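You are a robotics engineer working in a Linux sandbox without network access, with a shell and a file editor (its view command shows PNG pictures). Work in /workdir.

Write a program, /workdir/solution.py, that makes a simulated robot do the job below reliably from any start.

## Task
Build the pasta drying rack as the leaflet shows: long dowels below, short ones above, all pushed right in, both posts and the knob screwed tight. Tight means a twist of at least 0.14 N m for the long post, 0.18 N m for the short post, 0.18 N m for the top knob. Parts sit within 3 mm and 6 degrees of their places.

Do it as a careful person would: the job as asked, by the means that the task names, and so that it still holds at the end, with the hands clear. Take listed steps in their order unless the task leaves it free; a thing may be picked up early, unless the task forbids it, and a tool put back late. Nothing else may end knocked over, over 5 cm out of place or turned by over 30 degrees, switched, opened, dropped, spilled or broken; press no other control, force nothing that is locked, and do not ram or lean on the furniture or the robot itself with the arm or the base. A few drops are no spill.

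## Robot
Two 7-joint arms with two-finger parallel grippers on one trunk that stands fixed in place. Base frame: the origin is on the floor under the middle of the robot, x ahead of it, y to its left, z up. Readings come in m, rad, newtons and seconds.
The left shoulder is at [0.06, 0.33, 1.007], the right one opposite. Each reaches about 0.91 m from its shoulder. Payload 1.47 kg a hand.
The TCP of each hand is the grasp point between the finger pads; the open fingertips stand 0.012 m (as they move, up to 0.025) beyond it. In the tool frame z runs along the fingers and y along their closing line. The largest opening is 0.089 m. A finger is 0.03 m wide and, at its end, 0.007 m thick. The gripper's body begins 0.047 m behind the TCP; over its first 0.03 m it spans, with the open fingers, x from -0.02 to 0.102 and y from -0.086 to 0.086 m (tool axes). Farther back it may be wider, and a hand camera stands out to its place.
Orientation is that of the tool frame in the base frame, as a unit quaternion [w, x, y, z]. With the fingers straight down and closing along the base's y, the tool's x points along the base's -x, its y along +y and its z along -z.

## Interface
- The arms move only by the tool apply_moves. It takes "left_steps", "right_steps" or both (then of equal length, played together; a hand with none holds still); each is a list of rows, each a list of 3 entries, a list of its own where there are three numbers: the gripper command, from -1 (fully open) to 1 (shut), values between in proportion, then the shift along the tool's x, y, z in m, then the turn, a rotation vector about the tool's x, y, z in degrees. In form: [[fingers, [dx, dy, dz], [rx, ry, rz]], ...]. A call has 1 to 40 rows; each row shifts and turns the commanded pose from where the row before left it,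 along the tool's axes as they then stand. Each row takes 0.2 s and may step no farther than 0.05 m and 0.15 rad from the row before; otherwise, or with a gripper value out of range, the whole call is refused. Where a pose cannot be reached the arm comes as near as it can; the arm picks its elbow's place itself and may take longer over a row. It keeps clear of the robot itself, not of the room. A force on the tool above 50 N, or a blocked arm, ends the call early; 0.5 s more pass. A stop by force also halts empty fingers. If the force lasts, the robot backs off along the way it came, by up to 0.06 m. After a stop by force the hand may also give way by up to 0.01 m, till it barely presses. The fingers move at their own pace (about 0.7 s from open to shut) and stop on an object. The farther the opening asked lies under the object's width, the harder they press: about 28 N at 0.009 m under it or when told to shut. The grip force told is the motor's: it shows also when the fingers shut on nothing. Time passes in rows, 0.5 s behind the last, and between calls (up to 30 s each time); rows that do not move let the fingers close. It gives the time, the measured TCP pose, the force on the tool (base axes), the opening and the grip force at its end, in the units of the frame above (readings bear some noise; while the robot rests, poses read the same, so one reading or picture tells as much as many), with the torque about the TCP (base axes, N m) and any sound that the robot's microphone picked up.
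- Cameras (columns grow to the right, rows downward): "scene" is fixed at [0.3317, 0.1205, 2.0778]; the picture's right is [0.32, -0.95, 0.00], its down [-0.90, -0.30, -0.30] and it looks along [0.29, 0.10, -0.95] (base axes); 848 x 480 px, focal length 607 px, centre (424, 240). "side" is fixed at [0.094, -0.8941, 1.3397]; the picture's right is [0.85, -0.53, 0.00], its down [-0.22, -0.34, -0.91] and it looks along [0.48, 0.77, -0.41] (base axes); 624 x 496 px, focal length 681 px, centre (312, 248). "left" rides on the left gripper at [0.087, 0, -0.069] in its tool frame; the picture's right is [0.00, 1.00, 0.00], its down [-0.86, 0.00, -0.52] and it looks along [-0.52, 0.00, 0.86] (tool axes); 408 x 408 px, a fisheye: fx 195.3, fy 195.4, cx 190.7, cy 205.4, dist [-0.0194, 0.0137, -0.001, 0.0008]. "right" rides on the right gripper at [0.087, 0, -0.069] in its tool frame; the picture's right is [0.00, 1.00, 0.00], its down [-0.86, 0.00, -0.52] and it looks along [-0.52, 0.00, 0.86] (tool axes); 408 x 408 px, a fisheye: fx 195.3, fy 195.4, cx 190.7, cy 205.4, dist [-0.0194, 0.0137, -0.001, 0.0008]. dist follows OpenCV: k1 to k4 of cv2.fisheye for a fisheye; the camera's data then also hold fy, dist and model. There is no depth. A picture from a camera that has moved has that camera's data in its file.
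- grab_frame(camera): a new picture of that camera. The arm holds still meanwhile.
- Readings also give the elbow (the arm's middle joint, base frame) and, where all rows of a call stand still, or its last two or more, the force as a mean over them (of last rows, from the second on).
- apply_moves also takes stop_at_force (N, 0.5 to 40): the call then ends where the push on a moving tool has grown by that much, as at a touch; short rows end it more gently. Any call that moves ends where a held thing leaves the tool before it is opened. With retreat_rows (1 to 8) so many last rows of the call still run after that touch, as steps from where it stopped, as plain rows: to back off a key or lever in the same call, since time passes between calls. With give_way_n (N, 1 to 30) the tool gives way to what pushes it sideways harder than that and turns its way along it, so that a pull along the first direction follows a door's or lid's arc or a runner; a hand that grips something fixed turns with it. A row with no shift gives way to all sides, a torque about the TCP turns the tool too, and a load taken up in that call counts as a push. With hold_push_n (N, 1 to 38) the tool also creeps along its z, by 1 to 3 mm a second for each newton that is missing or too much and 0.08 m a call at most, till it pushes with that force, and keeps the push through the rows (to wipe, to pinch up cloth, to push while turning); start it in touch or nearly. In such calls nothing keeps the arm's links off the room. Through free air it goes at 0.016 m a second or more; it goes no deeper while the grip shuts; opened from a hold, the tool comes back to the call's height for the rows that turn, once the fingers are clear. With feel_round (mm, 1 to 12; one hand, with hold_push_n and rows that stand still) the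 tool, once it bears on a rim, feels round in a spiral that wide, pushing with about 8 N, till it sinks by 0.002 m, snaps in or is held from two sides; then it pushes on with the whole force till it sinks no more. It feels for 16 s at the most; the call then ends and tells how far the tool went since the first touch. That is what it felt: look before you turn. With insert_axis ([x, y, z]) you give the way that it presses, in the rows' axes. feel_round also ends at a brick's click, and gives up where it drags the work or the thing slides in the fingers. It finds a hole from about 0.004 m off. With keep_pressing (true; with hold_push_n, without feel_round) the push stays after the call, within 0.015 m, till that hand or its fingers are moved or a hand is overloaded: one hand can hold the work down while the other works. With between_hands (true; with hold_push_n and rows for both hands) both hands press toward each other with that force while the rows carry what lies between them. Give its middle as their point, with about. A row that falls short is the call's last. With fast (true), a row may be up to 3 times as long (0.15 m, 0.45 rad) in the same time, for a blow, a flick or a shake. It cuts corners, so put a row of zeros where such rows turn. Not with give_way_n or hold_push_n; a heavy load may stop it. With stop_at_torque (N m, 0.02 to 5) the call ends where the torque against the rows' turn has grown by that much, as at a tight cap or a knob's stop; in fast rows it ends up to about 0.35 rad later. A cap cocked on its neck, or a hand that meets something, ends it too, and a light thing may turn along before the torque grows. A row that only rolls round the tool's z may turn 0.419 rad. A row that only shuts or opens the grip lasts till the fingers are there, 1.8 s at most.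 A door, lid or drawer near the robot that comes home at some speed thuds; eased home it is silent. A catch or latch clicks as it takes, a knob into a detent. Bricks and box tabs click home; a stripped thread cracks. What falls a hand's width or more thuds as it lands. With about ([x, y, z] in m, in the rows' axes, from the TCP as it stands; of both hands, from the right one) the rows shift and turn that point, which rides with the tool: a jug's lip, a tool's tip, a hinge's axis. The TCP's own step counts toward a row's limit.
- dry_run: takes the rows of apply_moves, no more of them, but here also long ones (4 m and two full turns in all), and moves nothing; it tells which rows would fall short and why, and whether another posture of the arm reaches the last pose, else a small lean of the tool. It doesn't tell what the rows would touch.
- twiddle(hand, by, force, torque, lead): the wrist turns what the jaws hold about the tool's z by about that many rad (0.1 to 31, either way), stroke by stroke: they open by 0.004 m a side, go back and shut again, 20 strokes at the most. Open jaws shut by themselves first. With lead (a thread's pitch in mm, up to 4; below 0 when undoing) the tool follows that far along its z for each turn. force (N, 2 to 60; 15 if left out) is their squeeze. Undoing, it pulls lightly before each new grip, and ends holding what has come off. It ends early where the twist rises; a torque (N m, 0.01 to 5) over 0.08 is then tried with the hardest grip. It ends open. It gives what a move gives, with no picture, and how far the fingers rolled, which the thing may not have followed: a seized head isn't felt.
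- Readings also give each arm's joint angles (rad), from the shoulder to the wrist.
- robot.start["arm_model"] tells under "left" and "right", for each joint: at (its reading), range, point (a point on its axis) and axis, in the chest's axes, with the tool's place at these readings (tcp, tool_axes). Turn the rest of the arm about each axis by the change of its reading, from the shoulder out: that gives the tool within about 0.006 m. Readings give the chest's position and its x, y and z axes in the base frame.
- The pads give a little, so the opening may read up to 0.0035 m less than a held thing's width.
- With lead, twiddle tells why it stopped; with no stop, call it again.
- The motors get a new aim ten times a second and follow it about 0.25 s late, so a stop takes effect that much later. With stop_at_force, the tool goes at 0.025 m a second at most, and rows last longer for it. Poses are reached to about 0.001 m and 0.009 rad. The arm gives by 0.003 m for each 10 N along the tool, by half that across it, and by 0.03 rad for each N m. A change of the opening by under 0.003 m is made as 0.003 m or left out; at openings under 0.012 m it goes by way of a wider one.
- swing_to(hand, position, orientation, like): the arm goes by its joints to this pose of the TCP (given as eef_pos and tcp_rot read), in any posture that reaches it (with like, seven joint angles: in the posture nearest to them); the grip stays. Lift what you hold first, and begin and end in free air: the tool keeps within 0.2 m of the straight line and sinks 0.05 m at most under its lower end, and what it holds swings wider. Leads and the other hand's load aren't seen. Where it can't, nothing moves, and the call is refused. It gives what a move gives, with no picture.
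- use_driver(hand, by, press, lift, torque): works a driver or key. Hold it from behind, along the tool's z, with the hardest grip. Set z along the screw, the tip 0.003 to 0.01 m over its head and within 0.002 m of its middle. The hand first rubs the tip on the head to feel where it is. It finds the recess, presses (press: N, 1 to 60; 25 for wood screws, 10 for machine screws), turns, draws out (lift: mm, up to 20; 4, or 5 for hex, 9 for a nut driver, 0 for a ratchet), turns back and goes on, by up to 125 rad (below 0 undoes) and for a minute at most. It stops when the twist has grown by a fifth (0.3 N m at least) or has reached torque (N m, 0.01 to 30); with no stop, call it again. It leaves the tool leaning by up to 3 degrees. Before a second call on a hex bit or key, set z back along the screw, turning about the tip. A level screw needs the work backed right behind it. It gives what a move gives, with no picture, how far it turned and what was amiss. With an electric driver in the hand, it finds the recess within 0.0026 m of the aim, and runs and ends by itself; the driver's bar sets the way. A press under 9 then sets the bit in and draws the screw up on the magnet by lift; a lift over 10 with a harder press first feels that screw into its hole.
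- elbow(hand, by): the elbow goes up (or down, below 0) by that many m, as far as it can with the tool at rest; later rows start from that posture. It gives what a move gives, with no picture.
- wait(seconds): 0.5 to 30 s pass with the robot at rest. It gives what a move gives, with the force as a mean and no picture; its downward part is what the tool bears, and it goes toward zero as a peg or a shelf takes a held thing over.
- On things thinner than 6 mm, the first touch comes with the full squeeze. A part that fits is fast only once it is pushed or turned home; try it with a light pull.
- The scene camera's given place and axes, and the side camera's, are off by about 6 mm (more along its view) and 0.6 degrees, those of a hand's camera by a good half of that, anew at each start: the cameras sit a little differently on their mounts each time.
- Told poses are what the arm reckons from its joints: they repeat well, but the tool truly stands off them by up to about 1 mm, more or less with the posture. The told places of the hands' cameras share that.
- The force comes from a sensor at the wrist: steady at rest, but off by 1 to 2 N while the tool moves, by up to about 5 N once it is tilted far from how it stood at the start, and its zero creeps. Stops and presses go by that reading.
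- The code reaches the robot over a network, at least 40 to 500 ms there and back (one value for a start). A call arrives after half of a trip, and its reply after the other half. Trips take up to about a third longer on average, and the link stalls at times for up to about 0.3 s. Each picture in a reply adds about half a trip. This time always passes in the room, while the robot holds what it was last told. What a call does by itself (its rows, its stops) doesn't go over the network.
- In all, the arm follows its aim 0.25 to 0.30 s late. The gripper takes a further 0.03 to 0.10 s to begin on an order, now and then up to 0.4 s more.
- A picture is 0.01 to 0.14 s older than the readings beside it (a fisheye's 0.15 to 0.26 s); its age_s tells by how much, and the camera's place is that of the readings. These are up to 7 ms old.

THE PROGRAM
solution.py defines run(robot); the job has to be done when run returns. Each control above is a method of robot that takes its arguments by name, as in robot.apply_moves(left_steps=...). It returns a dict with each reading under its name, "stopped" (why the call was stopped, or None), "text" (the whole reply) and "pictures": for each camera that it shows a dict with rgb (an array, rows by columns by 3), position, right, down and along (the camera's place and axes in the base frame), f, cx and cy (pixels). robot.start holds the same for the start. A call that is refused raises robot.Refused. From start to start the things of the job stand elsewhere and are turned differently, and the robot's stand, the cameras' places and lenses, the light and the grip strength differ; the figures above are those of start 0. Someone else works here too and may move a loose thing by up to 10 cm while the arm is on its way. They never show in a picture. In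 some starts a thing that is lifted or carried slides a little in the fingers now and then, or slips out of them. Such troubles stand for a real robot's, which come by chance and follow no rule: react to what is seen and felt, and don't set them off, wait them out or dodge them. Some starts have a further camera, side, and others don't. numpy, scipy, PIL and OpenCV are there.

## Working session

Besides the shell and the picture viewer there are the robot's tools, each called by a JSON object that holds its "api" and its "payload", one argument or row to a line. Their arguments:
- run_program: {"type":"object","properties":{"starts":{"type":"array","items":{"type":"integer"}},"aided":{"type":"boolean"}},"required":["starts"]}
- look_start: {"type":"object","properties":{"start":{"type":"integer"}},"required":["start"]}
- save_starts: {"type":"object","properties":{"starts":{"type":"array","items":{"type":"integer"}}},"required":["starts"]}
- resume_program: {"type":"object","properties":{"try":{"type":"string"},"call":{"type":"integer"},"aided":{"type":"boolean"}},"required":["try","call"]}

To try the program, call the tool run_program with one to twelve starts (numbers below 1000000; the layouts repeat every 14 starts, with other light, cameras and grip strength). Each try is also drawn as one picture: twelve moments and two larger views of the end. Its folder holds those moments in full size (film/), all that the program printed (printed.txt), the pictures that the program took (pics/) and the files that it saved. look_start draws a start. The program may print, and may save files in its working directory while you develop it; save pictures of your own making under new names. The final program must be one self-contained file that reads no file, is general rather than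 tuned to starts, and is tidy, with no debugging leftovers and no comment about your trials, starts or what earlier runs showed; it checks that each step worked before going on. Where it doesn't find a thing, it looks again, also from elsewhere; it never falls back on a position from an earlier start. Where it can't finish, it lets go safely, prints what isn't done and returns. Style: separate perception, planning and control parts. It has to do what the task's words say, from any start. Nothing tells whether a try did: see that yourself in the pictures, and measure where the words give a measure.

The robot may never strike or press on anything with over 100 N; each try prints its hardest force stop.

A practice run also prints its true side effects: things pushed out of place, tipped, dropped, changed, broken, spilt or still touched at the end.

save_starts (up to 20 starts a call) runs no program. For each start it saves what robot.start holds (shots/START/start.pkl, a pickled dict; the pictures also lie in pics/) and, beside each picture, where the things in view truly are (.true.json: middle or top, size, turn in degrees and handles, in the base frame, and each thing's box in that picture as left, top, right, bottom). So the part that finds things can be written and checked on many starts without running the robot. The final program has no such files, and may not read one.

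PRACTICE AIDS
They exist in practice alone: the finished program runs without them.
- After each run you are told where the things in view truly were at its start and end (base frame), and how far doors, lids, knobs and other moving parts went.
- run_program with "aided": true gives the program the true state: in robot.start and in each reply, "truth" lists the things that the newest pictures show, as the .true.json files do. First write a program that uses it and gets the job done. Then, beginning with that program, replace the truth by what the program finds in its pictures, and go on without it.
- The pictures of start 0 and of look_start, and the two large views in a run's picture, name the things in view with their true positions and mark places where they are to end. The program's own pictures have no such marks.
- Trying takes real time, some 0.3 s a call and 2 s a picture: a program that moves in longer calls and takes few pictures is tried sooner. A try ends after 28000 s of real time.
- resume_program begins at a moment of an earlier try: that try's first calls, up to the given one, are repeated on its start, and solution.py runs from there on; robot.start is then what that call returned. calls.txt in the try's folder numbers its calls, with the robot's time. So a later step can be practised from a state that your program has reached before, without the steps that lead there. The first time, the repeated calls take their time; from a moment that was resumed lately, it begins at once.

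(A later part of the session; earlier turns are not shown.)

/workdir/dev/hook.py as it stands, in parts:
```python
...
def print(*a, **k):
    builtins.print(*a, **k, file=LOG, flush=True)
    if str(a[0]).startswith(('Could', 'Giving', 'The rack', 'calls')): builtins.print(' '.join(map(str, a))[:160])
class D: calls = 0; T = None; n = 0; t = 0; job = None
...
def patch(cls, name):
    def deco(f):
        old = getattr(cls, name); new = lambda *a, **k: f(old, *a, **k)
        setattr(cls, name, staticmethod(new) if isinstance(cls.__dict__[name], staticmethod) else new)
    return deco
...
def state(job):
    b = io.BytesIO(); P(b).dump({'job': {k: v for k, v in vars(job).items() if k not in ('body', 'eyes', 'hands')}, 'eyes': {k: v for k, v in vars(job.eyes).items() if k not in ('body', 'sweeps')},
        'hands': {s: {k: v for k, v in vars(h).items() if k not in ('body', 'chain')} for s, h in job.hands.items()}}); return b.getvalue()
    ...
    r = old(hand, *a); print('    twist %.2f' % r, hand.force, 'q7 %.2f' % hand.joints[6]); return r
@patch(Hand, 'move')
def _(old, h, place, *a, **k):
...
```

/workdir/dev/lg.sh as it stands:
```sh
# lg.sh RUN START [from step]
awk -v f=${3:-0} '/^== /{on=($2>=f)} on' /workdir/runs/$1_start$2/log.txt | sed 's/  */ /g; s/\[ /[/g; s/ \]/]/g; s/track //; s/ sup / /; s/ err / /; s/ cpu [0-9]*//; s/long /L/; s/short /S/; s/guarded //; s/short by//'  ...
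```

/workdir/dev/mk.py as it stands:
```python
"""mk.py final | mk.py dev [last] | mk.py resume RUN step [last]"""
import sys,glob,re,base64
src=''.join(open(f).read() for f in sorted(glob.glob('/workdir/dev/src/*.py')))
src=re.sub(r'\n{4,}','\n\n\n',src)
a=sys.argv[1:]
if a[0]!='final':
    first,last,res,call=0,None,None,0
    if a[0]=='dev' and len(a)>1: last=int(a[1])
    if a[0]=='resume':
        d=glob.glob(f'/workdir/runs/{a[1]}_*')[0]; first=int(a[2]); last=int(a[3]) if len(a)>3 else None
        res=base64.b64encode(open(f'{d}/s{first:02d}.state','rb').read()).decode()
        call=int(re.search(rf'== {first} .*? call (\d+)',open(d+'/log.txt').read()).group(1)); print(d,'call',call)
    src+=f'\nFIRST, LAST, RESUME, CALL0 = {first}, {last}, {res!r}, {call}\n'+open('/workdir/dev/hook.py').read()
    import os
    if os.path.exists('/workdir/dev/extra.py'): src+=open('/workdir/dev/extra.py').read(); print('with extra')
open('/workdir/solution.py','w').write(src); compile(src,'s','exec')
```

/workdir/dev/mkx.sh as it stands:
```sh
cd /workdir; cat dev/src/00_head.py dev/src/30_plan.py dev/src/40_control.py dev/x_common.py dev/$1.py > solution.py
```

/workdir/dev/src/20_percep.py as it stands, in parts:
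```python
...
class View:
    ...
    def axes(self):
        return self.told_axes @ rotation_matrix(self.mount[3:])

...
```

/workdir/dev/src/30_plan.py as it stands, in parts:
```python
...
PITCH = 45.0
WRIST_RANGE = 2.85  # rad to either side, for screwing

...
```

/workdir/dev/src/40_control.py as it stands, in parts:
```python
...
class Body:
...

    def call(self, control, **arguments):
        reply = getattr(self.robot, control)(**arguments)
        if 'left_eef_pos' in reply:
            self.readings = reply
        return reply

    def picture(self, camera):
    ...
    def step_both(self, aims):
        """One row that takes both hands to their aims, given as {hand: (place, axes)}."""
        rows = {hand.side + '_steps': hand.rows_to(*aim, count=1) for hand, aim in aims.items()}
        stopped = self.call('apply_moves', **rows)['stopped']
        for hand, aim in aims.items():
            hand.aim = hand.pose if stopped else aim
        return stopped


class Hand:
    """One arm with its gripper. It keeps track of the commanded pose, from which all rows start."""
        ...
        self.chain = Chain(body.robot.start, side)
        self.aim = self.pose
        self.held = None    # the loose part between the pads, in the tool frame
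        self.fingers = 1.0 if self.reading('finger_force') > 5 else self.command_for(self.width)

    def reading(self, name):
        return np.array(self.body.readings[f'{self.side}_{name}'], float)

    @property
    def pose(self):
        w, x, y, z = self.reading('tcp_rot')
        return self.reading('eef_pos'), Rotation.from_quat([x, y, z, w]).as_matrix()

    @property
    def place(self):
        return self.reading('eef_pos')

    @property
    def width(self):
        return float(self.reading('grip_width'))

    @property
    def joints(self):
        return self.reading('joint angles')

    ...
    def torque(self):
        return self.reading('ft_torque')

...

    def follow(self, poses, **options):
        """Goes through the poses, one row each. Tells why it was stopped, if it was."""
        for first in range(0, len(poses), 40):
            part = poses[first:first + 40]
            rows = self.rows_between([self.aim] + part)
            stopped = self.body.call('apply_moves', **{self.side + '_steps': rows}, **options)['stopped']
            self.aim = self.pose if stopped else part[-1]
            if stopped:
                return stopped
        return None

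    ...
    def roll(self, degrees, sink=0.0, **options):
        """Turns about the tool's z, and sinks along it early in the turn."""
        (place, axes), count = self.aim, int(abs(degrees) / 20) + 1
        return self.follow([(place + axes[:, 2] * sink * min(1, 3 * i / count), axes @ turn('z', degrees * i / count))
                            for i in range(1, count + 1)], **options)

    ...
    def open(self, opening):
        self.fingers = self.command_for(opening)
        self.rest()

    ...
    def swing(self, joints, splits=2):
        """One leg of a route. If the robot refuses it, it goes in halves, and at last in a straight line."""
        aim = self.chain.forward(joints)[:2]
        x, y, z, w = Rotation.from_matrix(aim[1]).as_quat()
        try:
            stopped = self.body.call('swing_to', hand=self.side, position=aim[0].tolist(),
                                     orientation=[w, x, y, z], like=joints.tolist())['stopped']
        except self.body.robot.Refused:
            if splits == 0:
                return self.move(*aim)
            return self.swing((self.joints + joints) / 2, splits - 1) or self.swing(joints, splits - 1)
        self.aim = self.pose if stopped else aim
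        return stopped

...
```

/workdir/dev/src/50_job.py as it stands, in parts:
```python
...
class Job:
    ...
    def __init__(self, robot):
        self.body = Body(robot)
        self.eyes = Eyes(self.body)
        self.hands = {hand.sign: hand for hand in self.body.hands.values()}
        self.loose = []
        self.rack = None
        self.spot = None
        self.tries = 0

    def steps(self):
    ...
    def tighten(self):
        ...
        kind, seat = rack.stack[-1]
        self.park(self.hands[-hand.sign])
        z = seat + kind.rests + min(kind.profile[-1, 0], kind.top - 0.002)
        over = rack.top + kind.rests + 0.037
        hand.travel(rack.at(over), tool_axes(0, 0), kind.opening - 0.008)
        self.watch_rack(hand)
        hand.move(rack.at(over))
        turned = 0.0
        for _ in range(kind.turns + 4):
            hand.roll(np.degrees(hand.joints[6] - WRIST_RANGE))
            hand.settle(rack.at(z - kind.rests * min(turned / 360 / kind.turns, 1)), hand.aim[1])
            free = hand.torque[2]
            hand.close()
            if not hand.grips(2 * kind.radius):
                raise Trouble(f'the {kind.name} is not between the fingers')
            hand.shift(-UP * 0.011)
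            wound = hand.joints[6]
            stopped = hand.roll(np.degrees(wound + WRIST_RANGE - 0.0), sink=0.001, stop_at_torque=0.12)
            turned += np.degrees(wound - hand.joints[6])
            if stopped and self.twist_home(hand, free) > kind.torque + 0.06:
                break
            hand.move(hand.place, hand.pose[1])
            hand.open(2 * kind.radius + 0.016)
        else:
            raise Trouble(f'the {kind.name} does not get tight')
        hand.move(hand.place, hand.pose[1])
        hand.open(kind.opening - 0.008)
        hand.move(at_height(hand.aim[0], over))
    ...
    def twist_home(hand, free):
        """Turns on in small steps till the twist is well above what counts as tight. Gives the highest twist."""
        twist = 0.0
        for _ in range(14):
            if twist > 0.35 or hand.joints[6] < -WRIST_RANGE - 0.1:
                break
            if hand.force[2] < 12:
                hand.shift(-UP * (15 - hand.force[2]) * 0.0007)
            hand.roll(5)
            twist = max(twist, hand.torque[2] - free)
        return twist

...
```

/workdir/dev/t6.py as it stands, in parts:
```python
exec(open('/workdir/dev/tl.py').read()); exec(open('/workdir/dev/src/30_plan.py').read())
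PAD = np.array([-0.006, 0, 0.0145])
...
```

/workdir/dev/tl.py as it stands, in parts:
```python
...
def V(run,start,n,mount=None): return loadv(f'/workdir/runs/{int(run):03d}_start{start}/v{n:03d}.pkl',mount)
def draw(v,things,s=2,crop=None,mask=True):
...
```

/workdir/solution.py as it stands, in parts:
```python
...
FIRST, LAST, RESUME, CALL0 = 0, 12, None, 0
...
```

```bash
cd /workdir && cat dev/x_common.py | head -150; ls dev runs | head -120
```

```text
# ---------------------------------------------------------------- DEV
import pickle
np.set_printoptions(precision=4, suppress=True, linewidth=200)
PAD = np.array([-0.006, 0, 0.0145])
_call = Body.call
def _logged(self, control, **a):
    r = _call(self, control, **a)
    extra = [l for l in r['text'].split('\n') if not l.startswith(('left_','right_','time','chest','left joints','right joints','truth'))]
    if extra or r['stopped']: print('   !', control, r['time'], [e[:110] for e in extra] or r['stopped'])
    return r
Body.call = _logged
class X:
    def __init__(s, robot):
        s.b = Body(robot); s.L = s.b.hands['left']; s.R = s.b.hands['right']; s.T = {}; s.n = 0
        s.upd(robot.start.get('truth'))
    def upd(s, T):
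        for t in T or []:
            old = s.T.setdefault(t['name'], [])
            old[:] = [o for o in old if o.get('_n') == s.n] + [dict(t, _n=s.n)]
    def truth(s, cam='scene', save=None):
        s.n += 1; r = s.b.robot.grab_frame(camera=cam); s.upd(r.get('truth'))
        if save: pickle.dump({'pic': r['pictures'][cam], 'state': {k:v for k,v in s.b.readings.items() if k not in ('pictures','arm_model')}, 'truth': r.get('truth')}, open(f'{save}.pkl','wb'))
    def near(s, name, p):
        t = min(s.T[name], key=lambda t: np.linalg.norm(np.array(t['centre'])-p))
        if t['_n'] != s.n: print('   (old truth)', name)
        return np.array(t['centre']), t
    def show(s, *names):
        for n in names:
            for t in s.T.get(n, []):
                if t['_n'] == s.n and (n not in ('hub','long dowel','short dowel') or t['centre'][2] > 0.8): print('   T', n, t['centre'], 'yaw', t['yaw'], 'tilt', t['tilt'], t['foot_top_z'])
    def st(s, h, tag=''):
        print(f"{tag:10s} {h.side[0]} t={s.b.readings['time']:.0f} p={h.place} F={h.force} T={h.torque} w={h.width} q={np.round(h.joints,2)}")
    def park(s, h): h.travel(np.array([0.42, h.sign*0.42, 1.08]), tool_axes(0, 20))
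    def radial(s, h, p): return angle_of(p - h.chain.shoulder)
    def hover(s, h, p, heading, z, opening=None):
        A = tool_axes(heading, 45); h.travel(at_height(p - A @ PAD, z), A, opening); return A
    def pick(s, h, name, guess, heading, dz, opening, hz=0.96, tag=None):
        s.hover(h, guess, heading, hz, opening); s.truth(h.side, tag); p, t = s.near(name, guess)
        if 'dowel' in name: heading = wrap(t['yaw']+90, 180)
        A = tool_axes(heading, 45); P = p + UP*dz - A @ PAD
        h.move(at_height(P, P[2]+0.03), A); h.settle(P, A); h.close(); s.st(h, 'got '+name)
        h.shift(UP*0.03, step=0.015); return A, t
    def screw(s, h, p, name):
        A = tool_axes(0, 0); h.travel(p + UP*0.055, A, 0.05); h.settle(p + UP*0.01, A); h.settle(p, A); s.st(h, 'at screw')
        def roll(deg, sink=0.0, step=20, **kw):
            P, A = h.aim; n = int(abs(deg)/step)+1
            return h.follow([(P - UP*sink*min(1, 3*i/n), A @ turn('z', deg*i/n)) for i in range(1, n+1)], **kw)
        for k in range(7):
            roll(-np.degrees(2.85 - h.joints[6]), step=23)
            h.settle(p, h.aim[1]); h.close()
            h.shift(-UP*0.011)
            stop = roll(np.degrees(h.joints[6] + 2.85), 0.001, stop_at_torque=0.12); s.st(h, 'stroke')
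            if stop: break
            h.shift(UP*0.011); p = at_height(p, p[2]-0.0011); h.open(0.045)
        for k in range(14):
            if h.force[2] < 12: h.shift(-UP*(15-h.force[2])*0.0007)
            roll(5); print('   fine', h.force, h.torque, h.joints[6])
            if h.torque[2] > 0.35: break
        h.move(h.place, h.pose[1]); h.open(0.05); h.shift(UP*0.06); s.truth(h.side); s.show(name, 'drying rack foot', 'hub')
    def put(s, h, name, axis, heading, seat, top, dz, tag=None, off=np.zeros(3)):
        """seat: z of the part's centre when down; top: how far above the seat it starts"""
        A = s.hover(h, axis, heading, seat + dz + top + 0.03); s.truth(h.side, tag)
        axis = s.near('drying rack foot', axis)[0]; c, t = s.near(name, h.place); g = h.pose[1].T @ (c - h.place); print('   in hand', g + A.T@UP*dz, 'tilt', t['tilt'])
        P = at_height(axis, seat) - A @ g + off
        h.settle(P + UP*top, A); r = h.move(P - UP*0.003, step=0.004, stop_at_force=6); s.st(h, 'put %.1f mm' % ((h.place[2]-P[2])*1000))
        return P, A
    def dowel(s, ins, hol, name, zc, length, off=(0,0), crank=90, tag='d', feel=False):
        sg = ins.sign; d = 90*sg
        s.truth('scene'); axis = [np.array(t['centre']) for t in s.T['hub'] if abs(t['centre'][2]-zc) < 0.01][0] if any(abs(t['centre'][2]-zc) < 0.01 for t in s.T['hub']) else None
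        g = min((np.array(t['centre']) for t in s.T[name] if 0.7 < t['centre'][2] < 0.8), key=lambda p: sg*p[1])
        A, t = s.pick(ins, name, g, 0, 0, 0.028, zc+0.05, tag+'a'); ins.move(at_height(ins.aim[0], zc+0.06))
        AH = s.hover(hol, axis, 45*sg, zc+0.08, 0.08); s.truth(hol.side, tag+'b'); axis, t = s.near('hub', axis); d += wrap(t['yaw'], 90)
        AH = tool_axes(d - 45*sg, 45); PH = axis - AH @ PAD
        hol.move(PH + UP*0.02, AH); hol.settle(PH, AH); hol.close(); s.st(hol, 'holder'); s.truth(hol.side, tag+'c')
        A = tool_axes(d+180, 45); u = bearing(d)
        ins.travel(axis + u*(0.029+length/2+0.04) - A @ PAD + UP*0.05, A); ins.move(ins.aim[0] - UP*0.05 - u*0.025); s.truth(ins.side, tag+'d')
        axis, t = s.near('hub', axis); d = 90*sg + wrap(t['yaw'], 90); u = bearing(d); A = tool_axes(d+180, 45)
        c, t = s.near(name, ins.place); g = ins.pose[1].T @ (c - ins.place); print('   in hand', g, t['yaw'], t['tilt'], 'dir', d)
        P0 = axis + u*(0.029+length/2) - A @ g + bearing(d+90)*off[0] + UP*off[1]
        ins.settle(P0 + u*0.005, A); s.truth(ins.side, tag+'e'); ins.move(P0 - u*0.006, step=0.003, stop_at_force=4); s.st(ins, 'in %.1f' % ((P0-ins.place)@u*1000))
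        if (P0-ins.place)@u < 0.003: raise Trouble('rim')
        PH, AH = hol.pose
        for k in range(16):
            depth = (P0-ins.place)@u + (hol.place-PH)@u
            aims = {ins: ins.corrected(P0 - u*((P0-ins.place)@u + 0.003), A), hol: hol.corrected(PH, AH)}
            s.b.step_both(aims); depth = (P0-ins.place)@u + (hol.place-PH)@u
            print('      push %.1f F %.1f' % (depth*1000, ins.force@u), end='')
            if depth > 0.0215 or (depth > 0.018 and ins.force@u > 22) or (feel and ins.force@u > 7): break
        if feel:
            s.b.step_both({ins: ins.pose, hol: hol.pose}); ins.open(0.025); ins.shift(UP*0.035); P1 = axis + u*(0.029+length+0.0283) + UP*0.007
            ins.move(P1 + UP*0.04 + u*0.003); ins.close(); ins.settle(P1 + u*0.003, A); s.truth(ins.side, tag+'p'); ins.move(P1 - u*0.012, step=0.003, stop_at_force=4); print(); s.st(ins, 'end %.1f' % ((P1-ins.place)@u*1000))
            for k in range(20):
                s.b.step_both({ins: ins.corrected(P1 - u*((P1-ins.place)@u + 0.003), A), hol: hol.corrected(PH, AH)}); depth = (P1-ins.place)@u + (hol.place-PH)@u
                print('      push %.1f F %.1f' % (depth*1000, ins.force@u), end='')
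                if ins.force@u > 38: break
            print(); s.st(ins, 'end'); s.st(hol, 'end'); s.truth(ins.side, tag+'q'); s.show(name, 'hub')
            s.b.step_both({ins: ins.pose, hol: hol.pose}); ins.shift(u*0.006); ins.shift(UP*0.04); ins.open(0.028); P = axis + u*(0.0105+length/2) - A @ PAD; ins.move(P+UP*0.03); ins.settle(P, A); ins.close()
        print(); s.truth(ins.side, tag+'f')
        s.b.step_both({ins: ins.pose, hol: hol.pose}); 
        hol.open(0.08); hol.shift(UP*0.06); s.truth(hol.side, tag+'g'); s.park(hol)
        axis = s.near('hub', axis)[0]
        if crank:
            P, A = ins.pose; ins.aim = (P, A) if 0 else ins.aim
            for k in range(3):
                arc = [turn('z', sg*crank*(k*6+i)/18) for i in range(1, 7)]
                ins.follow([(axis + M @ (P-axis), M @ A) for M in arc])
            s.st(ins, 'crank')
        ins.open(0.028); ins.shift(UP*0.06); s.truth(ins.side, tag+'h'); print('   dist', [(round(float(np.linalg.norm((np.array(t['centre'])-s.near('hub',axis)[0])[:2])),4), t['yaw'], t['tilt']) for t in s.T[name] if t['centre'][2]>0.8]); s.show('hub')
dev:
base.py
e1.py
e10.py
e11.py
e12.py
e13.py
e14.py
e15.py
e16.py
e17.py
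e2.py
e3.py
e4.py
e5.py
e6.py
e7.py
e8.py
e9.py
hook.py
kin.py
lg.sh
mk.py
mkx.sh
mont.py
mount0.pkl
mount24.pkl
pr.sh
src
t1.py
t10.py
t11.py
t2.py
t3.py
t4.py
t5.py
t6.py
t7.py
t8.py
t9.py
t_col.py
t_ik.py
t_kin.py
t_reach.py
t_sw.py
tl.py
x_common.py
xb.py

runs:
002_start3
003_start3
004_start3
005_start3
006_start3
007_start3
008_start3
009_start3
010_start3
011_start3
012_start3
013_start3
014_start3
015_start3
016_start0
017_start0
018_start0
019_start0
020_start0
021_start0
022_start0
023_start0
024_start1
024_start10
024_start12
025_start1
025_start10
026_start1
026_start10
```

```bash
cd /workdir && cat > dev/extra.py <<'E'

@patch(Body, 'call')
def _(old, s, control, **a):
    r = old(s, control, **a)
    h = s.hands['right']
    print('      c', control, D.t, len(a.get('right_steps', [])), 'q', np.round(h.joints, 2).tolist(), 'z %.4f' % h.place[2], 'F', h.force, 'T %.3f' % h.torque[2], 'w %.4f' % h.width, r['stopped'])
    if D.calls > CALL0 + 45: raise SystemExit
    return r
E
python dev/mk.py resume 026_start10 3 4 2>&1 || true; python - <<'E'
import glob; print(glob.glob('/workdir/runs/026_start10_*'))
E
sed -i "s#glob.glob(f'/workdir/runs/{a\[1\]}_\*')\[0\]#glob.glob(f'/workdir/runs/{a[1]}*')[0]#" dev/mk.py; python dev/mk.py resume 026_start10 3 4
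```

```text
Traceback (most recent call last):
  File "/workdir/dev/mk.py", line 10, in <module>
    d=glob.glob(f'/workdir/runs/{a[1]}_*')[0]; first=int(a[2]); last=int(a[3]) if len(a)>3 else None
      ~~~~~~~~~~~~~~~~~~~~~~~~~~~~~~~~~~~~^^^
IndexError: list index out of range
[]
/workdir/runs/026_start10 call 122
with extra
```

{"api": "resume_program", "payload": {
  "try": "026_start10",
  "call": 122,
  "aided": true
}}

```text
start 10: the program ran to its end; ended at 238 s after 46 calls; force stops 0; side effects: none; picture: runs/027_start10/film.png
truly, at the start (base frame, m): drying rack foot middle [0.698, -0.01, 0.757], turned -99.0 degrees; hub middle [0.61, 0.205, 0.758], turned -90.0 degrees; long dowel middle [0.67, 0.27, 0.761], turned -90.0 degrees; long dowel middle [0.67, 0.31, 0.761], turned -90.0 degrees; long dowel middle [0.67, 0.35, 0.761], turned -90.0 degrees; long dowel middle [0.67, 0.39, 0.761], turned -90.0 degrees; hub middle [0.651, -0.197, 0.758], turned -98.0 degrees; short dowel middle [0.702, -0.269, 0.761], turned -98.0 degrees; short dowel middle [0.696, -0.309, 0.761], turned -98.0 degrees; short dowel middle [0.691, -0.348, 0.761], turned -98.0 degrees; short dowel middle [0.686, -0.388, 0.761], turned -98.0 degrees; long post middle [0.795, 0.21, 0.816], turned -90.0 degrees; short post middle [0.834, -0.226, 0.795], turned -98.0 degrees; top knob middle [0.744, -0.214, 0.763], turned -98.0 degrees; blue rack tray middle [0.695, 0.295, 0.749], turned -90.0 degrees
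truly, at the end (base frame, m): drying rack foot middle [0.602, -0.004, 0.757], turned -98.0 degrees; hub middle [0.61, 0.205, 0.758], turned -90.0 degrees; long dowel middle [0.67, 0.27, 0.761], turned -90.0 degrees; long dowel middle [0.67, 0.31, 0.761], turned -90.0 degrees; long dowel middle [0.67, 0.35, 0.761], turned -90.0 degrees; long dowel middle [0.67, 0.39, 0.761], turned -90.0 degrees; hub middle [0.651, -0.197, 0.758], turned -98.0 degrees; short dowel middle [0.702, -0.269, 0.761], turned -98.0 degrees; short dowel middle [0.696, -0.309, 0.761], turned -98.0 degrees; short dowel middle [0.691, -0.348, 0.761], turned -98.0 degrees; short dowel middle [0.686, -0.388, 0.761], turned -98.0 degrees; long post middle [0.602, -0.004, 0.837], turned -162.0 degrees; short post middle [0.834, -0.226, 0.795], turned -98.0 degrees; top knob middle [0.744, -0.214, 0.763], turned -98.0 degrees; blue rack tray middle [0.695, 0.295, 0.749], turned -90.0 degrees; grey rack tray middle [0.723, -0.297, 0.749], turned -98.0 degrees
truly, parts that move: white pizza box left side turns from 90 (shut) to 0 (open) degrees: 0 at the start, 0 to 0 on the way, 0 at the end; white pizza box left front ear turns from 90 (shut) to 0 (open) degrees: -0 at the start, -0 to -0 on the way, -0 at the end
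```

```bash
cd /workdir && cut -c1-250 runs/027_start10/log.txt | sed 's/apply_moves/am/'
```

```text
== 3 screw the long post tight call 122 t 0 cpu 0
      c swing_to 178.3 0 q [-0.27, -0.77, -0.22, 2.45, -0.0, 1.14, -0.45] z 1.0803 F [-0.5  0.5  0.5] T -0.030 w 0.0247 None
      c swing_to 179.9 0 q [-0.27, -0.77, -0.22, 2.45, -0.0, 1.14, -0.45] z 1.0802 F [ 0.  -0.1  0.4] T 0.010 w 0.0247 None
      c swing_to 181.6 0 q [0.18, -0.28, 0.05, 2.24, -0.06, 1.03, 0.27] z 1.0119 F [-0.1  0.1  0.5] T -0.010 w 0.0247 None
      c swing_to 183.6 0 q [0.45, 0.59, 0.14, 1.29, -0.08, 1.27, 0.59] z 0.9465 F [-0.3  0.5  0.6] T -0.010 w 0.0247 None
      c am 184.7 1 q [0.45, 0.6, 0.14, 1.28, -0.08, 1.27, 0.59] z 0.9463 F [-0.3  0.   0.3] T -0.010 w 0.0520 None
      c wait 185.9 0 q [0.45, 0.59, 0.14, 1.28, -0.08, 1.27, 0.59] z 0.9464 F [-0.1  0.1  0.2] T 0.000 w 0.0520 None
   track #1 foot sup 0.88 err [-0.1  0.3  0.1]
      c am 187.1 1 q [0.45, 0.59, 0.14, 1.29, -0.08, 1.27, 0.59] z 0.9468 F [-0.1  0.3  0.7] T 0.000 w 0.0520 None
      c am 189.3 7 q [0.2, 0.64, 0.51, 1.28, -0.31, 1.3, -1.56] z 0.9462 F [-0.3  0.5  0.6] T 0.000 w 0.0520 None
      c am 190.4 2 q [0.19, 0.7, 0.49, 1.41, -0.34, 1.12, -1.53] z 0.8727 F [-0.1  0.   1.5] T -0.020 w 0.0520 None
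      c am 191.3 1 q [0.19, 0.7, 0.49, 1.41, -0.34, 1.12, -1.53] z 0.8697 F [0.1 0.1 0.3] T -0.010 w 0.0520 None
      c am 192.2 1 q [0.2, 0.7, 0.48, 1.41, -0.35, 1.12, -1.53] z 0.8708 F [ 0.2 -0.1  0.3] T -0.010 w 0.0520 None
      c am 194.1 1 q [0.2, 0.69, 0.48, 1.42, -0.35, 1.12, -1.53] z 0.8709 F [0.  0.1 0.3] T 0.000 w 0.0281 None
      c am 195.0 1 q [0.2, 0.7, 0.48, 1.41, -0.35, 1.12, -1.53] z 0.8709 F [-6.8 -4.6 16.3] T -0.010 w 0.0281 None
      c am 196.9 4 q [0.37, 0.66, 0.24, 1.42, -0.17, 1.09, -0.3] z 0.8705 F [-8.3 -5.6 18.2] T 0.020 w 0.0281 None
      c am 197.8 1 q [0.37, 0.65, 0.24, 1.42, -0.17, 1.09, -0.3] z 0.8706 F [-0.5 -0.4  0.3] T -0.010 w 0.0281 None
      c am 198.9 1 q [0.37, 0.65, 0.24, 1.42, -0.17, 1.09, -0.3] z 0.8706 F [0.  0.  0.6] T 0.000 w 0.0437 None
      c am 202.0 10 q [-0.19, 1.08, 1.27, 1.35, -1.03, 1.42, -3.06] z 0.8706 F [0.4 0.4 0.4] T 0.010 w 0.0437 None
      c am 202.9 1 q [-0.19, 1.08, 1.27, 1.35, -1.03, 1.42, -3.06] z 0.8717 F [-0.2  0.3  0.3] T -0.010 w 0.0437 None
      c am 203.9 1 q [-0.19, 1.08, 1.27, 1.35, -1.03, 1.42, -3.06] z 0.8716 F [-0.1  0.3  0.1] T 0.000 w 0.0437 None
      c am 205.2 1 q [-0.19, 1.08, 1.27, 1.36, -1.03, 1.42, -3.06] z 0.8710 F [-0.3  0.1  0.3] T 0.000 w 0.0281 None
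      c am 206.1 1 q [-0.2, 1.08, 1.27, 1.36, -1.03, 1.41, -3.06] z 0.8709 F [-3.1 -4.  16.3] T 0.020 w 0.0281 None
   ! am 207.1 ['right hand out of reach, approached as far as the arm can: row 1 (row 1: joint 7 at its end (1 is at the shoulder); short by 0.001 m and 0.122 rad)']
      c am 207.1 1 q [-0.22, 1.48, 1.76, 1.34, -1.54, 1.77, -3.06] z 0.8706 F [ 0.6  0.6 14.6] T 0.020 w 0.0281 None
      c am 208.8 1 q [-0.22, 1.47, 1.75, 1.33, -1.52, 1.76, -2.95] z 0.8706 F [-0.9  1.1  0.1] T -0.010 w 0.0281 None
      c am 210.7 1 q [-0.22, 1.47, 1.75, 1.33, -1.52, 1.77, -2.95] z 0.8715 F [0.  0.1 0.2] T 0.000 w 0.0437 None
   ! am 211.6 ['right hand out of reach, approached as far as the arm can: row 1 (row 1: joint 7 at its end (1 is at the shoulder); short by 0.0 m and 0.227 rad)']
      c am 211.6 17 q [-0.22, 1.47, 1.74, 1.34, -1.52, 1.76, -3.06] z 0.8702 F [0.  0.5 0.2] T -0.010 w 0.0437 None
      c am 212.5 1 q [-0.22, 1.47, 1.75, 1.34, -1.52, 1.76, -3.06] z 0.8718 F [0.2 0.1 0.1] T -0.010 w 0.0437 None
      c am 213.8 3 q [-0.22, 1.47, 1.75, 1.34, -1.52, 1.76, -2.79] z 0.8712 F [0.1 0.5 0.5] T -0.010 w 0.0437 None
      c am 215.2 1 q [-0.22, 1.47, 1.75, 1.34, -1.52, 1.76, -2.79] z 0.8715 F [0.3 0.2 0.7] T -0.010 w 0.0276 None
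      c am 216.1 1 q [-0.23, 1.47, 1.74, 1.35, -1.52, 1.75, -2.79] z 0.8715 F [-1.5 -2.  15.5] T -0.010 w 0.0276 None
      c am 217.0 1 q [-0.22, 1.48, 1.76, 1.35, -1.53, 1.77, -2.72] z 0.8714 F [-3.9 -4.5 18.2] T 0.010 w 0.0276 None
   ! am 218.5 ['right hand out of reach, approached as far as the arm can: row 4 (row 4: joint 7 at its end (1 is at the shoulder); short by 0.004 m and 0.14 rad)']
      c am 218.5 4 q [-0.21, 1.57, 1.87, 1.36, -1.65, 1.85, -3.06] z 0.8716 F [3.1 2.9 4.6] T -0.010 w 0.0276 None
      c am 220.0 1 q [-0.21, 1.57, 1.87, 1.36, -1.65, 1.85, -3.06] z 0.8715 F [0.1 0.  0.4] T 0.000 w 0.0437 None
   ! am 220.9 ['right hand out of reach, approached as far as the arm can: row 1 (row 1: joint 7 at its end (1 is at the shoulder); short by 0.003 m and 0.349 rad)']
      c am 220.9 17 q [-0.21, 1.57, 1.87, 1.36, -1.65, 1.85, -3.06] z 0.8714 F [0.1 0.2 0.3] T 0.000 w 0.0437 None
      c am 221.9 1 q [-0.21, 1.57, 1.87, 1.36, -1.65, 1.85, -3.06] z 0.8715 F [0.  0.5 0.3] T 0.000 w 0.0437 None
      c am 223.4 4 q [-0.22, 1.55, 1.85, 1.36, -1.62, 1.84, -2.66] z 0.8714 F [ 0.  -0.1 -0.1] T 0.000 w 0.0437 None
      c am 224.5 2 q [-0.21, 1.57, 1.87, 1.36, -1.64, 1.85, -2.48] z 0.8721 F [0.2 0.1 0.2] T 0.000 w 0.0437 None
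      c am 225.6 1 q [-0.21, 1.57, 1.87, 1.36, -1.64, 1.85, -2.48] z 0.8720 F [ 1.5 -2.   0.7] T -0.020 w 0.0276 None
      c am 226.5 1 q [-0.22, 1.57, 1.87, 1.36, -1.64, 1.84, -2.48] z 0.8715 F [-0.4 -6.9 16. ] T 0.010 w 0.0276 None
      c am 227.6 2 q [-0.21, 1.57, 1.87, 1.37, -1.66, 1.85, -2.12] z 0.8714 F [-3.9 -7.8 17.7] T 0.020 w 0.0276 None
      c am 230.3 6 q [-0.23, 1.56, 1.86, 1.38, -1.62, 1.82, -2.83] z 0.8716 F [-1.7  1.8  0.6] T 0.020 w 0.0276 None
      c am 232.2 1 q [-0.23, 1.56, 1.85, 1.38, -1.63, 1.82, -2.83] z 0.8717 F [-0.1  0.3  0.5] T -0.010 w 0.0437 None
   ! am 233.1 ['right hand out of reach, approached as far as the arm can: row 1 (row 1: joint 7 at its end (1 is at the shoulder); short by 0.0 m and 0.105 rad)']
      c am 233.1 17 q [-0.23, 1.57, 1.87, 1.38, -1.64, 1.83, -3.06] z 0.8719 F [-0.2  0.4  0.1] T -0.010 w 0.0437 None
      c am 234.0 1 q [-0.23, 1.57, 1.86, 1.38, -1.64, 1.83, -3.06] z 0.8718 F [-0.3  0.3  0.3] T 0.000 w 0.0437 None
      c am 236.1 7 q [-0.23, 1.57, 1.87, 1.39, -1.65, 1.84, -2.19] z 0.8718 F [0.2 0.  0.5] T 0.010 w 0.0437 None
      c am 237.5 3 q [-0.22, 1.58, 1.88, 1.39, -1.66, 1.85, -1.8] z 0.8712 F [-0.1 -0.1  0.3] T 0.000 w 0.0437 None
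```

```bash
cd /workdir && rm dev/extra.py && awk '/^== 2/{on=1} on' runs/026_start1/log.txt | cut -c1-200 | head -30; python - <<'E'
exec(open('dev/tl.py').read())
ims=[]
for run,n in ((25,19),(26,19),(26,20),(26,21)):
    try: v=V(run,1,n)
    except Exception as e: print(e); continue
    h=v.job['hands'][1]; print(run,n,v.by,v.state['left_eef_pos'],v.state['left_grip_width'],[ (t['centre'],t['tilt']) for t in v.T if t['name']=='long post'])
    ims.append(draw(v,[],1.2,mask=False))
cv2.imwrite('view/m.png',np.hstack(ims)[...,::-1])
E
```

```text
== 2 set the long post on call 95 t 130 cpu 5
   track #17 long post sup 1.00 err [ 0.  -1.1  0.5]
   track #18 long post sup 1.00 err [-0.5 -1.6  0.5]
   track #19 foot sup 0.94 err [-1.1 -0.2 -0. ]
    load moved [ 0.3 -0.3 -0. ]    #19 long post sup 0.36 err [-2.4  1.2 29.6] TILT 1
Could not set the long post on: the left arm does not get to [0.6 0.1 0.9].
== 2 set the long post on call 124 t 168 cpu 6
   track #20 foot sup 0.90 err [-1.2 -0.2 -0. ]
    load moved [-0.2  0.1 -0.4]    #20 long post sup 0.29 err [ 1.7 -1.6 19.7] TILT 17
Could not set the long post on: the left arm does not get to [0.6 0.1 0.9].
== 2 set the long post on call 137 t 182 cpu 6
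   track #21 foot sup 0.90 err [-1.2 -0.1  0. ]
    load moved [-0.3  0.2  0.2]    #21 long post sup 0.14 err [ 1.5 -1.2 19.7] TILT 18
Could not set the long post on: the left arm does not get to [0.6 0.1 0.9].
== 2 set the long post on call 150 t 197 cpu 6
   track #22 foot sup 0.90 err [-1.2 -0.4 -0. ]
    load moved [-0.4  0.3 -0.3]    #22 long post sup 0.29 err [ 1.3 -1.2 21. ] TILT 17
Could not set the long post on: the left arm does not get to [0.6 0.1 0.9].
Giving up. Not done: set the long post on; screw the long post tight; slide a hub onto the long post; turn a hole of that hub to the side; set long dowel 1 in; push long dowel 1 right in; turn the hub
calls 163 t 212.0
spot [600.  137.4 740.1]
25 19 ['watch_rack', 'mount'] [0.5528, 0.1787, 0.8866] 0.028 [([0.558, 0.174, 0.87], 0)]
26 19 ['watch_rack', 'mount'] [0.5522, 0.179, 0.8873] 0.0276 [([0.559, 0.174, 0.841], 1)]
26 20 ['watch_rack', 'mount'] [0.5518, 0.1788, 0.8868] 0.0272 [([0.554, 0.177, 0.85], 17)]
26 21 ['watch_rack', 'mount'] [0.5517, 0.1791, 0.8872] 0.0272 [([0.554, 0.177, 0.851], 18)]
```

View /workdir/view/m.png

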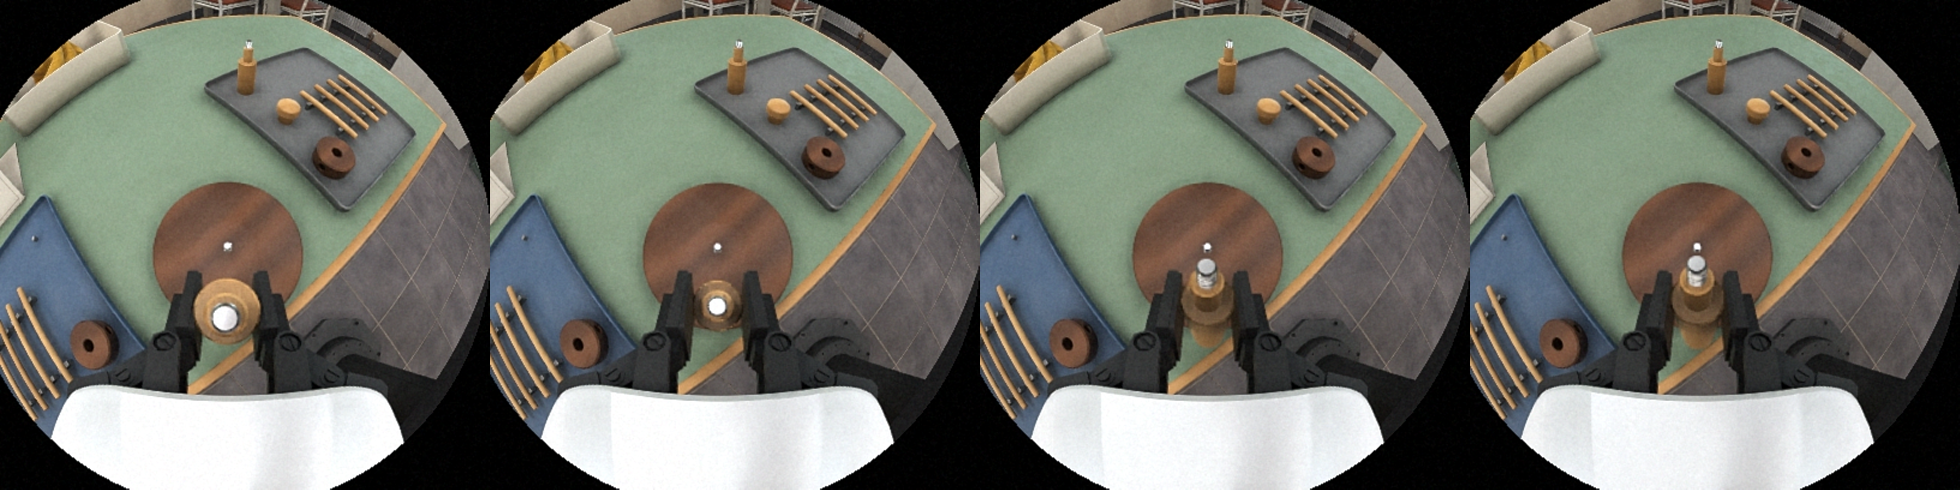

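```bash
cd /workdir && python - <<'E'
import re
def sub(f,a,b,n=1):
    s=open(f).read(); assert s.count(a)>=1,(f,a); assert n==0 or s.count(a)==n,(f,a,s.count(a)); open(f,'w').write(s.replace(a,b))
c='dev/src/40_control.py'; j='dev/src/50_job.py'; p='dev/src/30_plan.py'
sub(c,'''            self.readings = reply
        return reply
''','''            self.readings = reply
        return reply['stopped'] or ('out of reach' if 'out of reach' in reply['text'] else None)
''')
sub(c,'''    def call(self, control, **arguments):
''','''    def call(self, control, **arguments):
        """Tells why the call ended early, if it did."""
''')
sub(c,"**rows)['stopped']","**rows)")
sub(c,"**options)['stopped']","**options)")
sub(c,"like=joints.tolist())['stopped']","like=joints.tolist())")
sub(c,'''    @property
    def force(self):''','''    @property
    def wrist(self):
        """The last joint's angle in degrees, counted in the sense in which a screw goes in."""
        return np.degrees(self.joints[6]) * np.sign(self.chain.axes[6] @ self.chain.tool[:, 2])

    @property
    def force(self):''')
sub(p,"WRIST_RANGE = 2.85  # rad to either side, for screwing","WRIST_RANGE = 155   # degrees to either side, for screwing")
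sub(j,"hand.roll(np.degrees(hand.joints[6] - WRIST_RANGE))","hand.roll(-WRIST_RANGE - hand.wrist)")
sub(j,'''            wound = hand.joints[6]
            stopped = hand.roll(np.degrees(wound + WRIST_RANGE - 0.0), sink=0.001, stop_at_torque=0.12)
            turned += np.degrees(wound - hand.joints[6])
''','''            wound = hand.wrist
            stopped = hand.roll(WRIST_RANGE - wound, sink=0.001, stop_at_torque=0.12)
            turned += hand.wrist - wound
''')
sub(j,"hand.joints[6] < -WRIST_RANGE - 0.1","hand.wrist > WRIST_RANGE + 8")
sub(j,"range(kind.turns + 4)","range(kind.turns + 5)")
sub(j,"        self.tries = 0\n","        self.entry = None   # the pose from which the newest dowel went into its hole\n        self.tries = 0\n")
h='dev/hook.py'
sub(h,'''@patch(Hand, 'move')''','''@patch(Hand, 'roll')
def _(old, h, deg, *a, **k):
    w = h.wrist; r = old(h, deg, *a, **k)
    if 'stop_at_torque' in k: print('    stroke %.0f T %.2f Fz %.0f z %.1f' % (h.wrist - w, h.torque[2], h.force[2], h.place[2] * 1000), 'stop' if r else '')
    return r
@patch(Hand, 'move')''')
E
python dev/mk.py dev 9
```

```text
(no output)
```

{"api": "run_program", "payload": {
  "starts": [10,12],
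  "aided": true
}}

```text
start 10: the program ran to its end; ended at 417 s after 302 calls; force stops 0; side effects: none; picture: runs/028_start10/film.png
truly, at the start (base frame, m): drying rack foot middle [0.698, -0.01, 0.757], turned -99.0 degrees; hub middle [0.61, 0.205, 0.758], turned -90.0 degrees; long dowel middle [0.67, 0.27, 0.761], turned -90.0 degrees; long dowel middle [0.67, 0.31, 0.761], turned -90.0 degrees; long dowel middle [0.67, 0.35, 0.761], turned -90.0 degrees; long dowel middle [0.67, 0.39, 0.761], turned -90.0 degrees; hub middle [0.651, -0.197, 0.758], turned -98.0 degrees; short dowel middle [0.702, -0.269, 0.761], turned -98.0 degrees; short dowel middle [0.696, -0.309, 0.761], turned -98.0 degrees; short dowel middle [0.691, -0.348, 0.761], turned -98.0 degrees; short dowel middle [0.686, -0.388, 0.761], turned -98.0 degrees; long post middle [0.795, 0.21, 0.816], turned -90.0 degrees; short post middle [0.834, -0.226, 0.795], turned -98.0 degrees; top knob middle [0.744, -0.214, 0.763], turned -98.0 degrees; blue rack tray middle [0.695, 0.295, 0.749], turned -90.0 degrees
truly, at the end (base frame, m): drying rack foot middle [0.604, -0.003, 0.757], turned -96.0 degrees; hub middle [0.604, -0.003, 0.881], turned -93.0 degrees; long dowel middle [0.516, 0.001, 0.878], turned -92.0 degrees; long dowel middle [0.67, 0.31, 0.761], turned -90.0 degrees; long dowel middle [0.67, 0.35, 0.761], turned -90.0 degrees; long dowel middle [0.67, 0.39, 0.761], turned -90.0 degrees; hub middle [0.651, -0.197, 0.758], turned -98.0 degrees; short dowel middle [0.702, -0.269, 0.761], turned -98.0 degrees; short dowel middle [0.696, -0.309, 0.761], turned -98.0 degrees; short dowel middle [0.691, -0.348, 0.761], turned -98.0 degrees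; short dowel middle [0.686, -0.388, 0.761], turned -98.0 degrees; long post middle [0.604, -0.003, 0.834], turned -119.0 degrees; short post middle [0.834, -0.226, 0.795], turned -98.0 degrees; top knob middle [0.744, -0.214, 0.763], turned -98.0 degrees; blue rack tray middle [0.695, 0.295, 0.749], turned -90.0 degrees; grey rack tray middle [0.723, -0.297, 0.749], turned -98.0 degrees
truly, parts that move: white pizza box left side turns from 90 (shut) to 0 (open) degrees: 0 at the start, 0 to 0 on the way, 0 at the end; white pizza box left front ear turns from 90 (shut) to 0 (open) degrees: -0 at the start, -0 to -0 on the way, -0 at the end; white pizza box left back ear turns from 90 (shut) to 0 (open) degrees: 0 at the start, 0 to 0 on the way, 0 at the end
The rack is built.
calls 302 t 417.0

start 12: the program ran to its end; ended at 351 s after 274 calls; force stops 0; side effects: none; picture: runs/028_start12/film.png
truly, at the start (base frame, m): drying rack foot middle [0.72, 0.155, 0.757], turned -176.0 degrees; hub middle [0.606, 0.361, 0.758], turned -98.0 degrees; long dowel middle [0.674, 0.417, 0.761], turned -98.0 degrees; long dowel middle [0.68, 0.457, 0.761], turned -98.0 degrees; long dowel middle [0.685, 0.496, 0.761], turned -98.0 degrees; long dowel middle [0.691, 0.536, 0.761], turned -98.0 degrees; hub middle [0.61, -0.055, 0.758], turned -90.0 degrees; short dowel middle [0.67, -0.12, 0.761], turned -90.0 degrees; short dowel middle [0.67, -0.16, 0.761], turned -90.0 degrees; short dowel middle [0.67, -0.2, 0.761], turned -90.0 degrees; short dowel middle [0.67, -0.24, 0.761], turned -90.0 degrees; long post middle [0.79, 0.34, 0.816], turned -98.0 degrees; short post middle [0.795, -0.06, 0.795], turned -90.0 degrees; top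 knob middle [0.705, -0.06, 0.763], turned -90.0 degrees; grey rack tray middle [0.695, -0.145, 0.749], turned -90.0 degrees
truly, at the end (base frame, m): drying rack foot middle [0.606, 0.152, 0.757], turned -173.0 degrees; hub middle [0.606, 0.152, 0.881], turned -93.0 degrees; long dowel middle [0.518, 0.155, 0.877], turned -91.0 degrees; long dowel middle [0.68, 0.456, 0.761], turned -98.0 degrees; long dowel middle [0.685, 0.496, 0.761], turned -98.0 degrees; long dowel middle [0.691, 0.535, 0.761], turned -98.0 degrees; hub middle [0.61, -0.055, 0.758], turned -90.0 degrees; short dowel middle [0.67, -0.12, 0.761], turned -90.0 degrees; short dowel middle [0.67, -0.16, 0.761], turned -90.0 degrees; short dowel middle [0.67, -0.2, 0.761], turned -90.0 degrees; short dowel middle [0.67, -0.24, 0.761], turned -90.0 degrees; long post middle [0.606, 0.152, 0.834], turned -136.0 degrees; short post middle [0.795, -0.06, 0.795], turned -90.0 degrees; top knob middle [0.705, -0.06, 0.763], turned -90.0 degrees; blue rack tray middle [0.702, 0.438, 0.749], turned -98.0 degrees; grey rack tray middle [0.695, -0.145, 0.749], turned -90.0 degrees
The rack is built.
calls 274 t 350.9
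```

```bash
cd /workdir && sh dev/lg.sh 028 10 2 1100; sh dev/lg.sh 028 12 2 1100
```

```text
== 2 set the Lpost on call 97 t 138 | #17 Lpost 1.00 [-0.3 0.8 0.8]; #18 Lpost 1.00 [-0.4 1. 0.8]; #19 foot 0.90 [-0.1 1. 0.3]; load moved [-0.3 -0.1 -0.6] #19 Lpost 0.71 [-0.2 1.5 0.1]; l stop Sby [0. 0. 9.5] F [-1.6 0.1 1.7];
== 3 screw the Lpost tight call 127 t 182 | #20 foot 0.89 [0.4 -0.2 0.3]; stroke 276 T 0.01 Fz 17 z 870.3 ; stroke 268 T 0.01 Fz 16 z 868.7 ; stroke 269 T 0.03 Fz 14 z 868.5 ; stroke 184 T 0.01 Fz 0 z 865.9 stop; twist 0.37 [-3.6 -3.8 13.] q7 1.67;
== 4 slide a hub onto the Lpost call 185 t 265 | #21 hub 0.92 [1. 0.2 0.2]; #22 hub 0.92 [-1.2 0.3 0.2]; #23 foot 0.67 [-0.5 0.8 0.3]; load moved [0.6 -0.1 -2.2] #23 hub 0.47 [0.5 2. -1.6]; l stop Sby [0.3 0.7 8.3] F [-0.5 1.4 1.3];
== 5 turn a hole of that hub to the side call 220 t 313 | #24 foot 0.75 [0.3 1. 0.3]; rack #24 hub 0.00 [0.1 1.1 0.3]; hole 122.4 0.4; #25 foot 0.97 [-0.4 -0.1 0.3]; rack #25 hub 0.00 [-0.4 -0.1 0.3]; #26 foot 0.75 [0.5 0.7 0.3]; rack #26 hub 0.00 [0.4 1.1 0.3]; hole 87.1 -0.9;
== 6 set Ldowel 1 in call 245 t 345 | #27 Ldowel 0.98 [0.4 0.4 0.3] dyaw 0.1 slope 0.0; #28 Ldowel 1.00 [-0.8 1. 0.3] dyaw 0.4 slope 0.0; #29 foot 0.79 [0.3 0.8 0.3]; rack #29 hub 0.00 [0.3 0.8 0.3]; load moved [-0.8 0.1 0.] #29 Ldowel 0.55 [-0.2 2.5 -0.4] dyaw -0.1 slope -0.1; hole 87.4 -0.6; #30 foot 0.98 [-0. 0. 0.3]; rack #30 hub 0.00 [-0. 0. 0.3]; #31 foot 0.79 [0.2 0.6 0.3]; rack #31 hub 0.00 [1.2 0.6 0.3]; load moved [-0.1 -0.1 -0.] #31 Ldowel 0.59 [-0.4 2.3 -0.7] dyaw -0.0 slope -0.1; hole 88.1 0.1;
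== 7 push Ldowel 1 right in call 282 t 392 | press 5.9/5 6.4/8 6.4/12 6.2/14 8.5/16 11.8/16 15.2/14 17.0/16 17.5/18 17.4/21 17.6/24 17.9/28;
== 8 turn the hub on call 295 t 404 |The rack is built.;calls 302 t 417.0;spot [600. -5.9 738.3];


== 2 set the Lpost on call 95 t 126 | #17 Lpost 1.00 [-0.9 -0.5 0.8]; #18 Lpost 1.00 [-1.5 -0.9 0.8]; #19 foot 0.90 [-0.9 -0.2 0.3]; load moved [-0.2 -0.2 -0.8] #19 Lpost 0.86 [-1.5 0.1 0.]; l stop Sby [1.2 -1. 18.] F [0. -0.1 0.2]; l stop Sby [-1.7 1.2 9.3] F [-1.5 -0.3 0.4];
== 3 screw the Lpost tight call 127 t 166 | #20 foot 0.90 [-0.3 0.4 0.3]; stroke 286 T 0.03 Fz 19 z 870.0 ; stroke 273 T 0.02 Fz 17 z 869.0 ; stroke 273 T 0.03 Fz 18 z 867.7 ; stroke 164 T -0.09 Fz 2 z 866.3 stop; twist 0.37 [-3.6 -0.3 13.2] q7 -1.03;
== 4 slide a hub onto the Lpost call 179 t 238 | #21 hub 0.81 [-0.7 0.8 0.3]; #22 hub 0.88 [-0.4 -0.9 0.2]; #23 foot 0.70 [-1. -0.4 0.3]; load moved [-0.1 -0.4 -0.4] #23 hub 0.45 [-0.4 -0.3 -0.3]; l stop Sby [0.3 -0.1 9.8] F [-0.3 -0.1 -0.1];
== 5 turn a hole of that hub to the side call 211 t 277 | #24 foot 0.75 [-0.6 0.1 0.3]; rack #24 hub 0.00 [-0.4 0.2 0.3]; hole 84.3 0.3;
== 6 set Ldowel 1 in call 216 t 283 | #25 Ldowel 1.00 [-0.3 -0.6 0.3] dyaw -0.1 slope 0.0; #26 Ldowel 1.00 [-1.2 -0.7 0.3] dyaw 0.1 slope 0.0; #27 foot 0.79 [-0.6 -0. 0.3]; rack #27 hub 0.00 [-0.5 0.4 0.3]; load moved [0. 0.4 -0.1] #27 Ldowel 0.59 [-0.4 1.6 0.5] dyaw 0.1 slope 0.1; hole 84.2 0.2; #28 foot 0.98 [-1. 0.2 0.3]; rack #28 hub 0.00 [-1. 0.2 0.3]; #29 foot 0.85 [-0.4 -0.1 0.3]; rack #29 hub 0.00 [-0.4 -0.1 0.3]; load moved [-0.2 -0.4 -0.] #29 Ldowel 0.55 [-0.5 0.9 -0.] dyaw 0.1 slope 0.1; hole 85.1 1.1;
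== 7 push Ldowel 1 right in call 252 t 324 | press 6.4/4 6.6/7 6.6/9 6.7/12 6.8/16 6.8/18 8.1/20 11.9/19 14.7/19 17.6/19 18.8/21 18.8/24 19.3/27;
== 8 turn the hub on call 266 t 336 |The rack is built.;calls 274 t 350.9;spot [600. 156.6 739.5];
```

```bash
cd /workdir && python dev/mk.py dev
```

```text
(no output)
```

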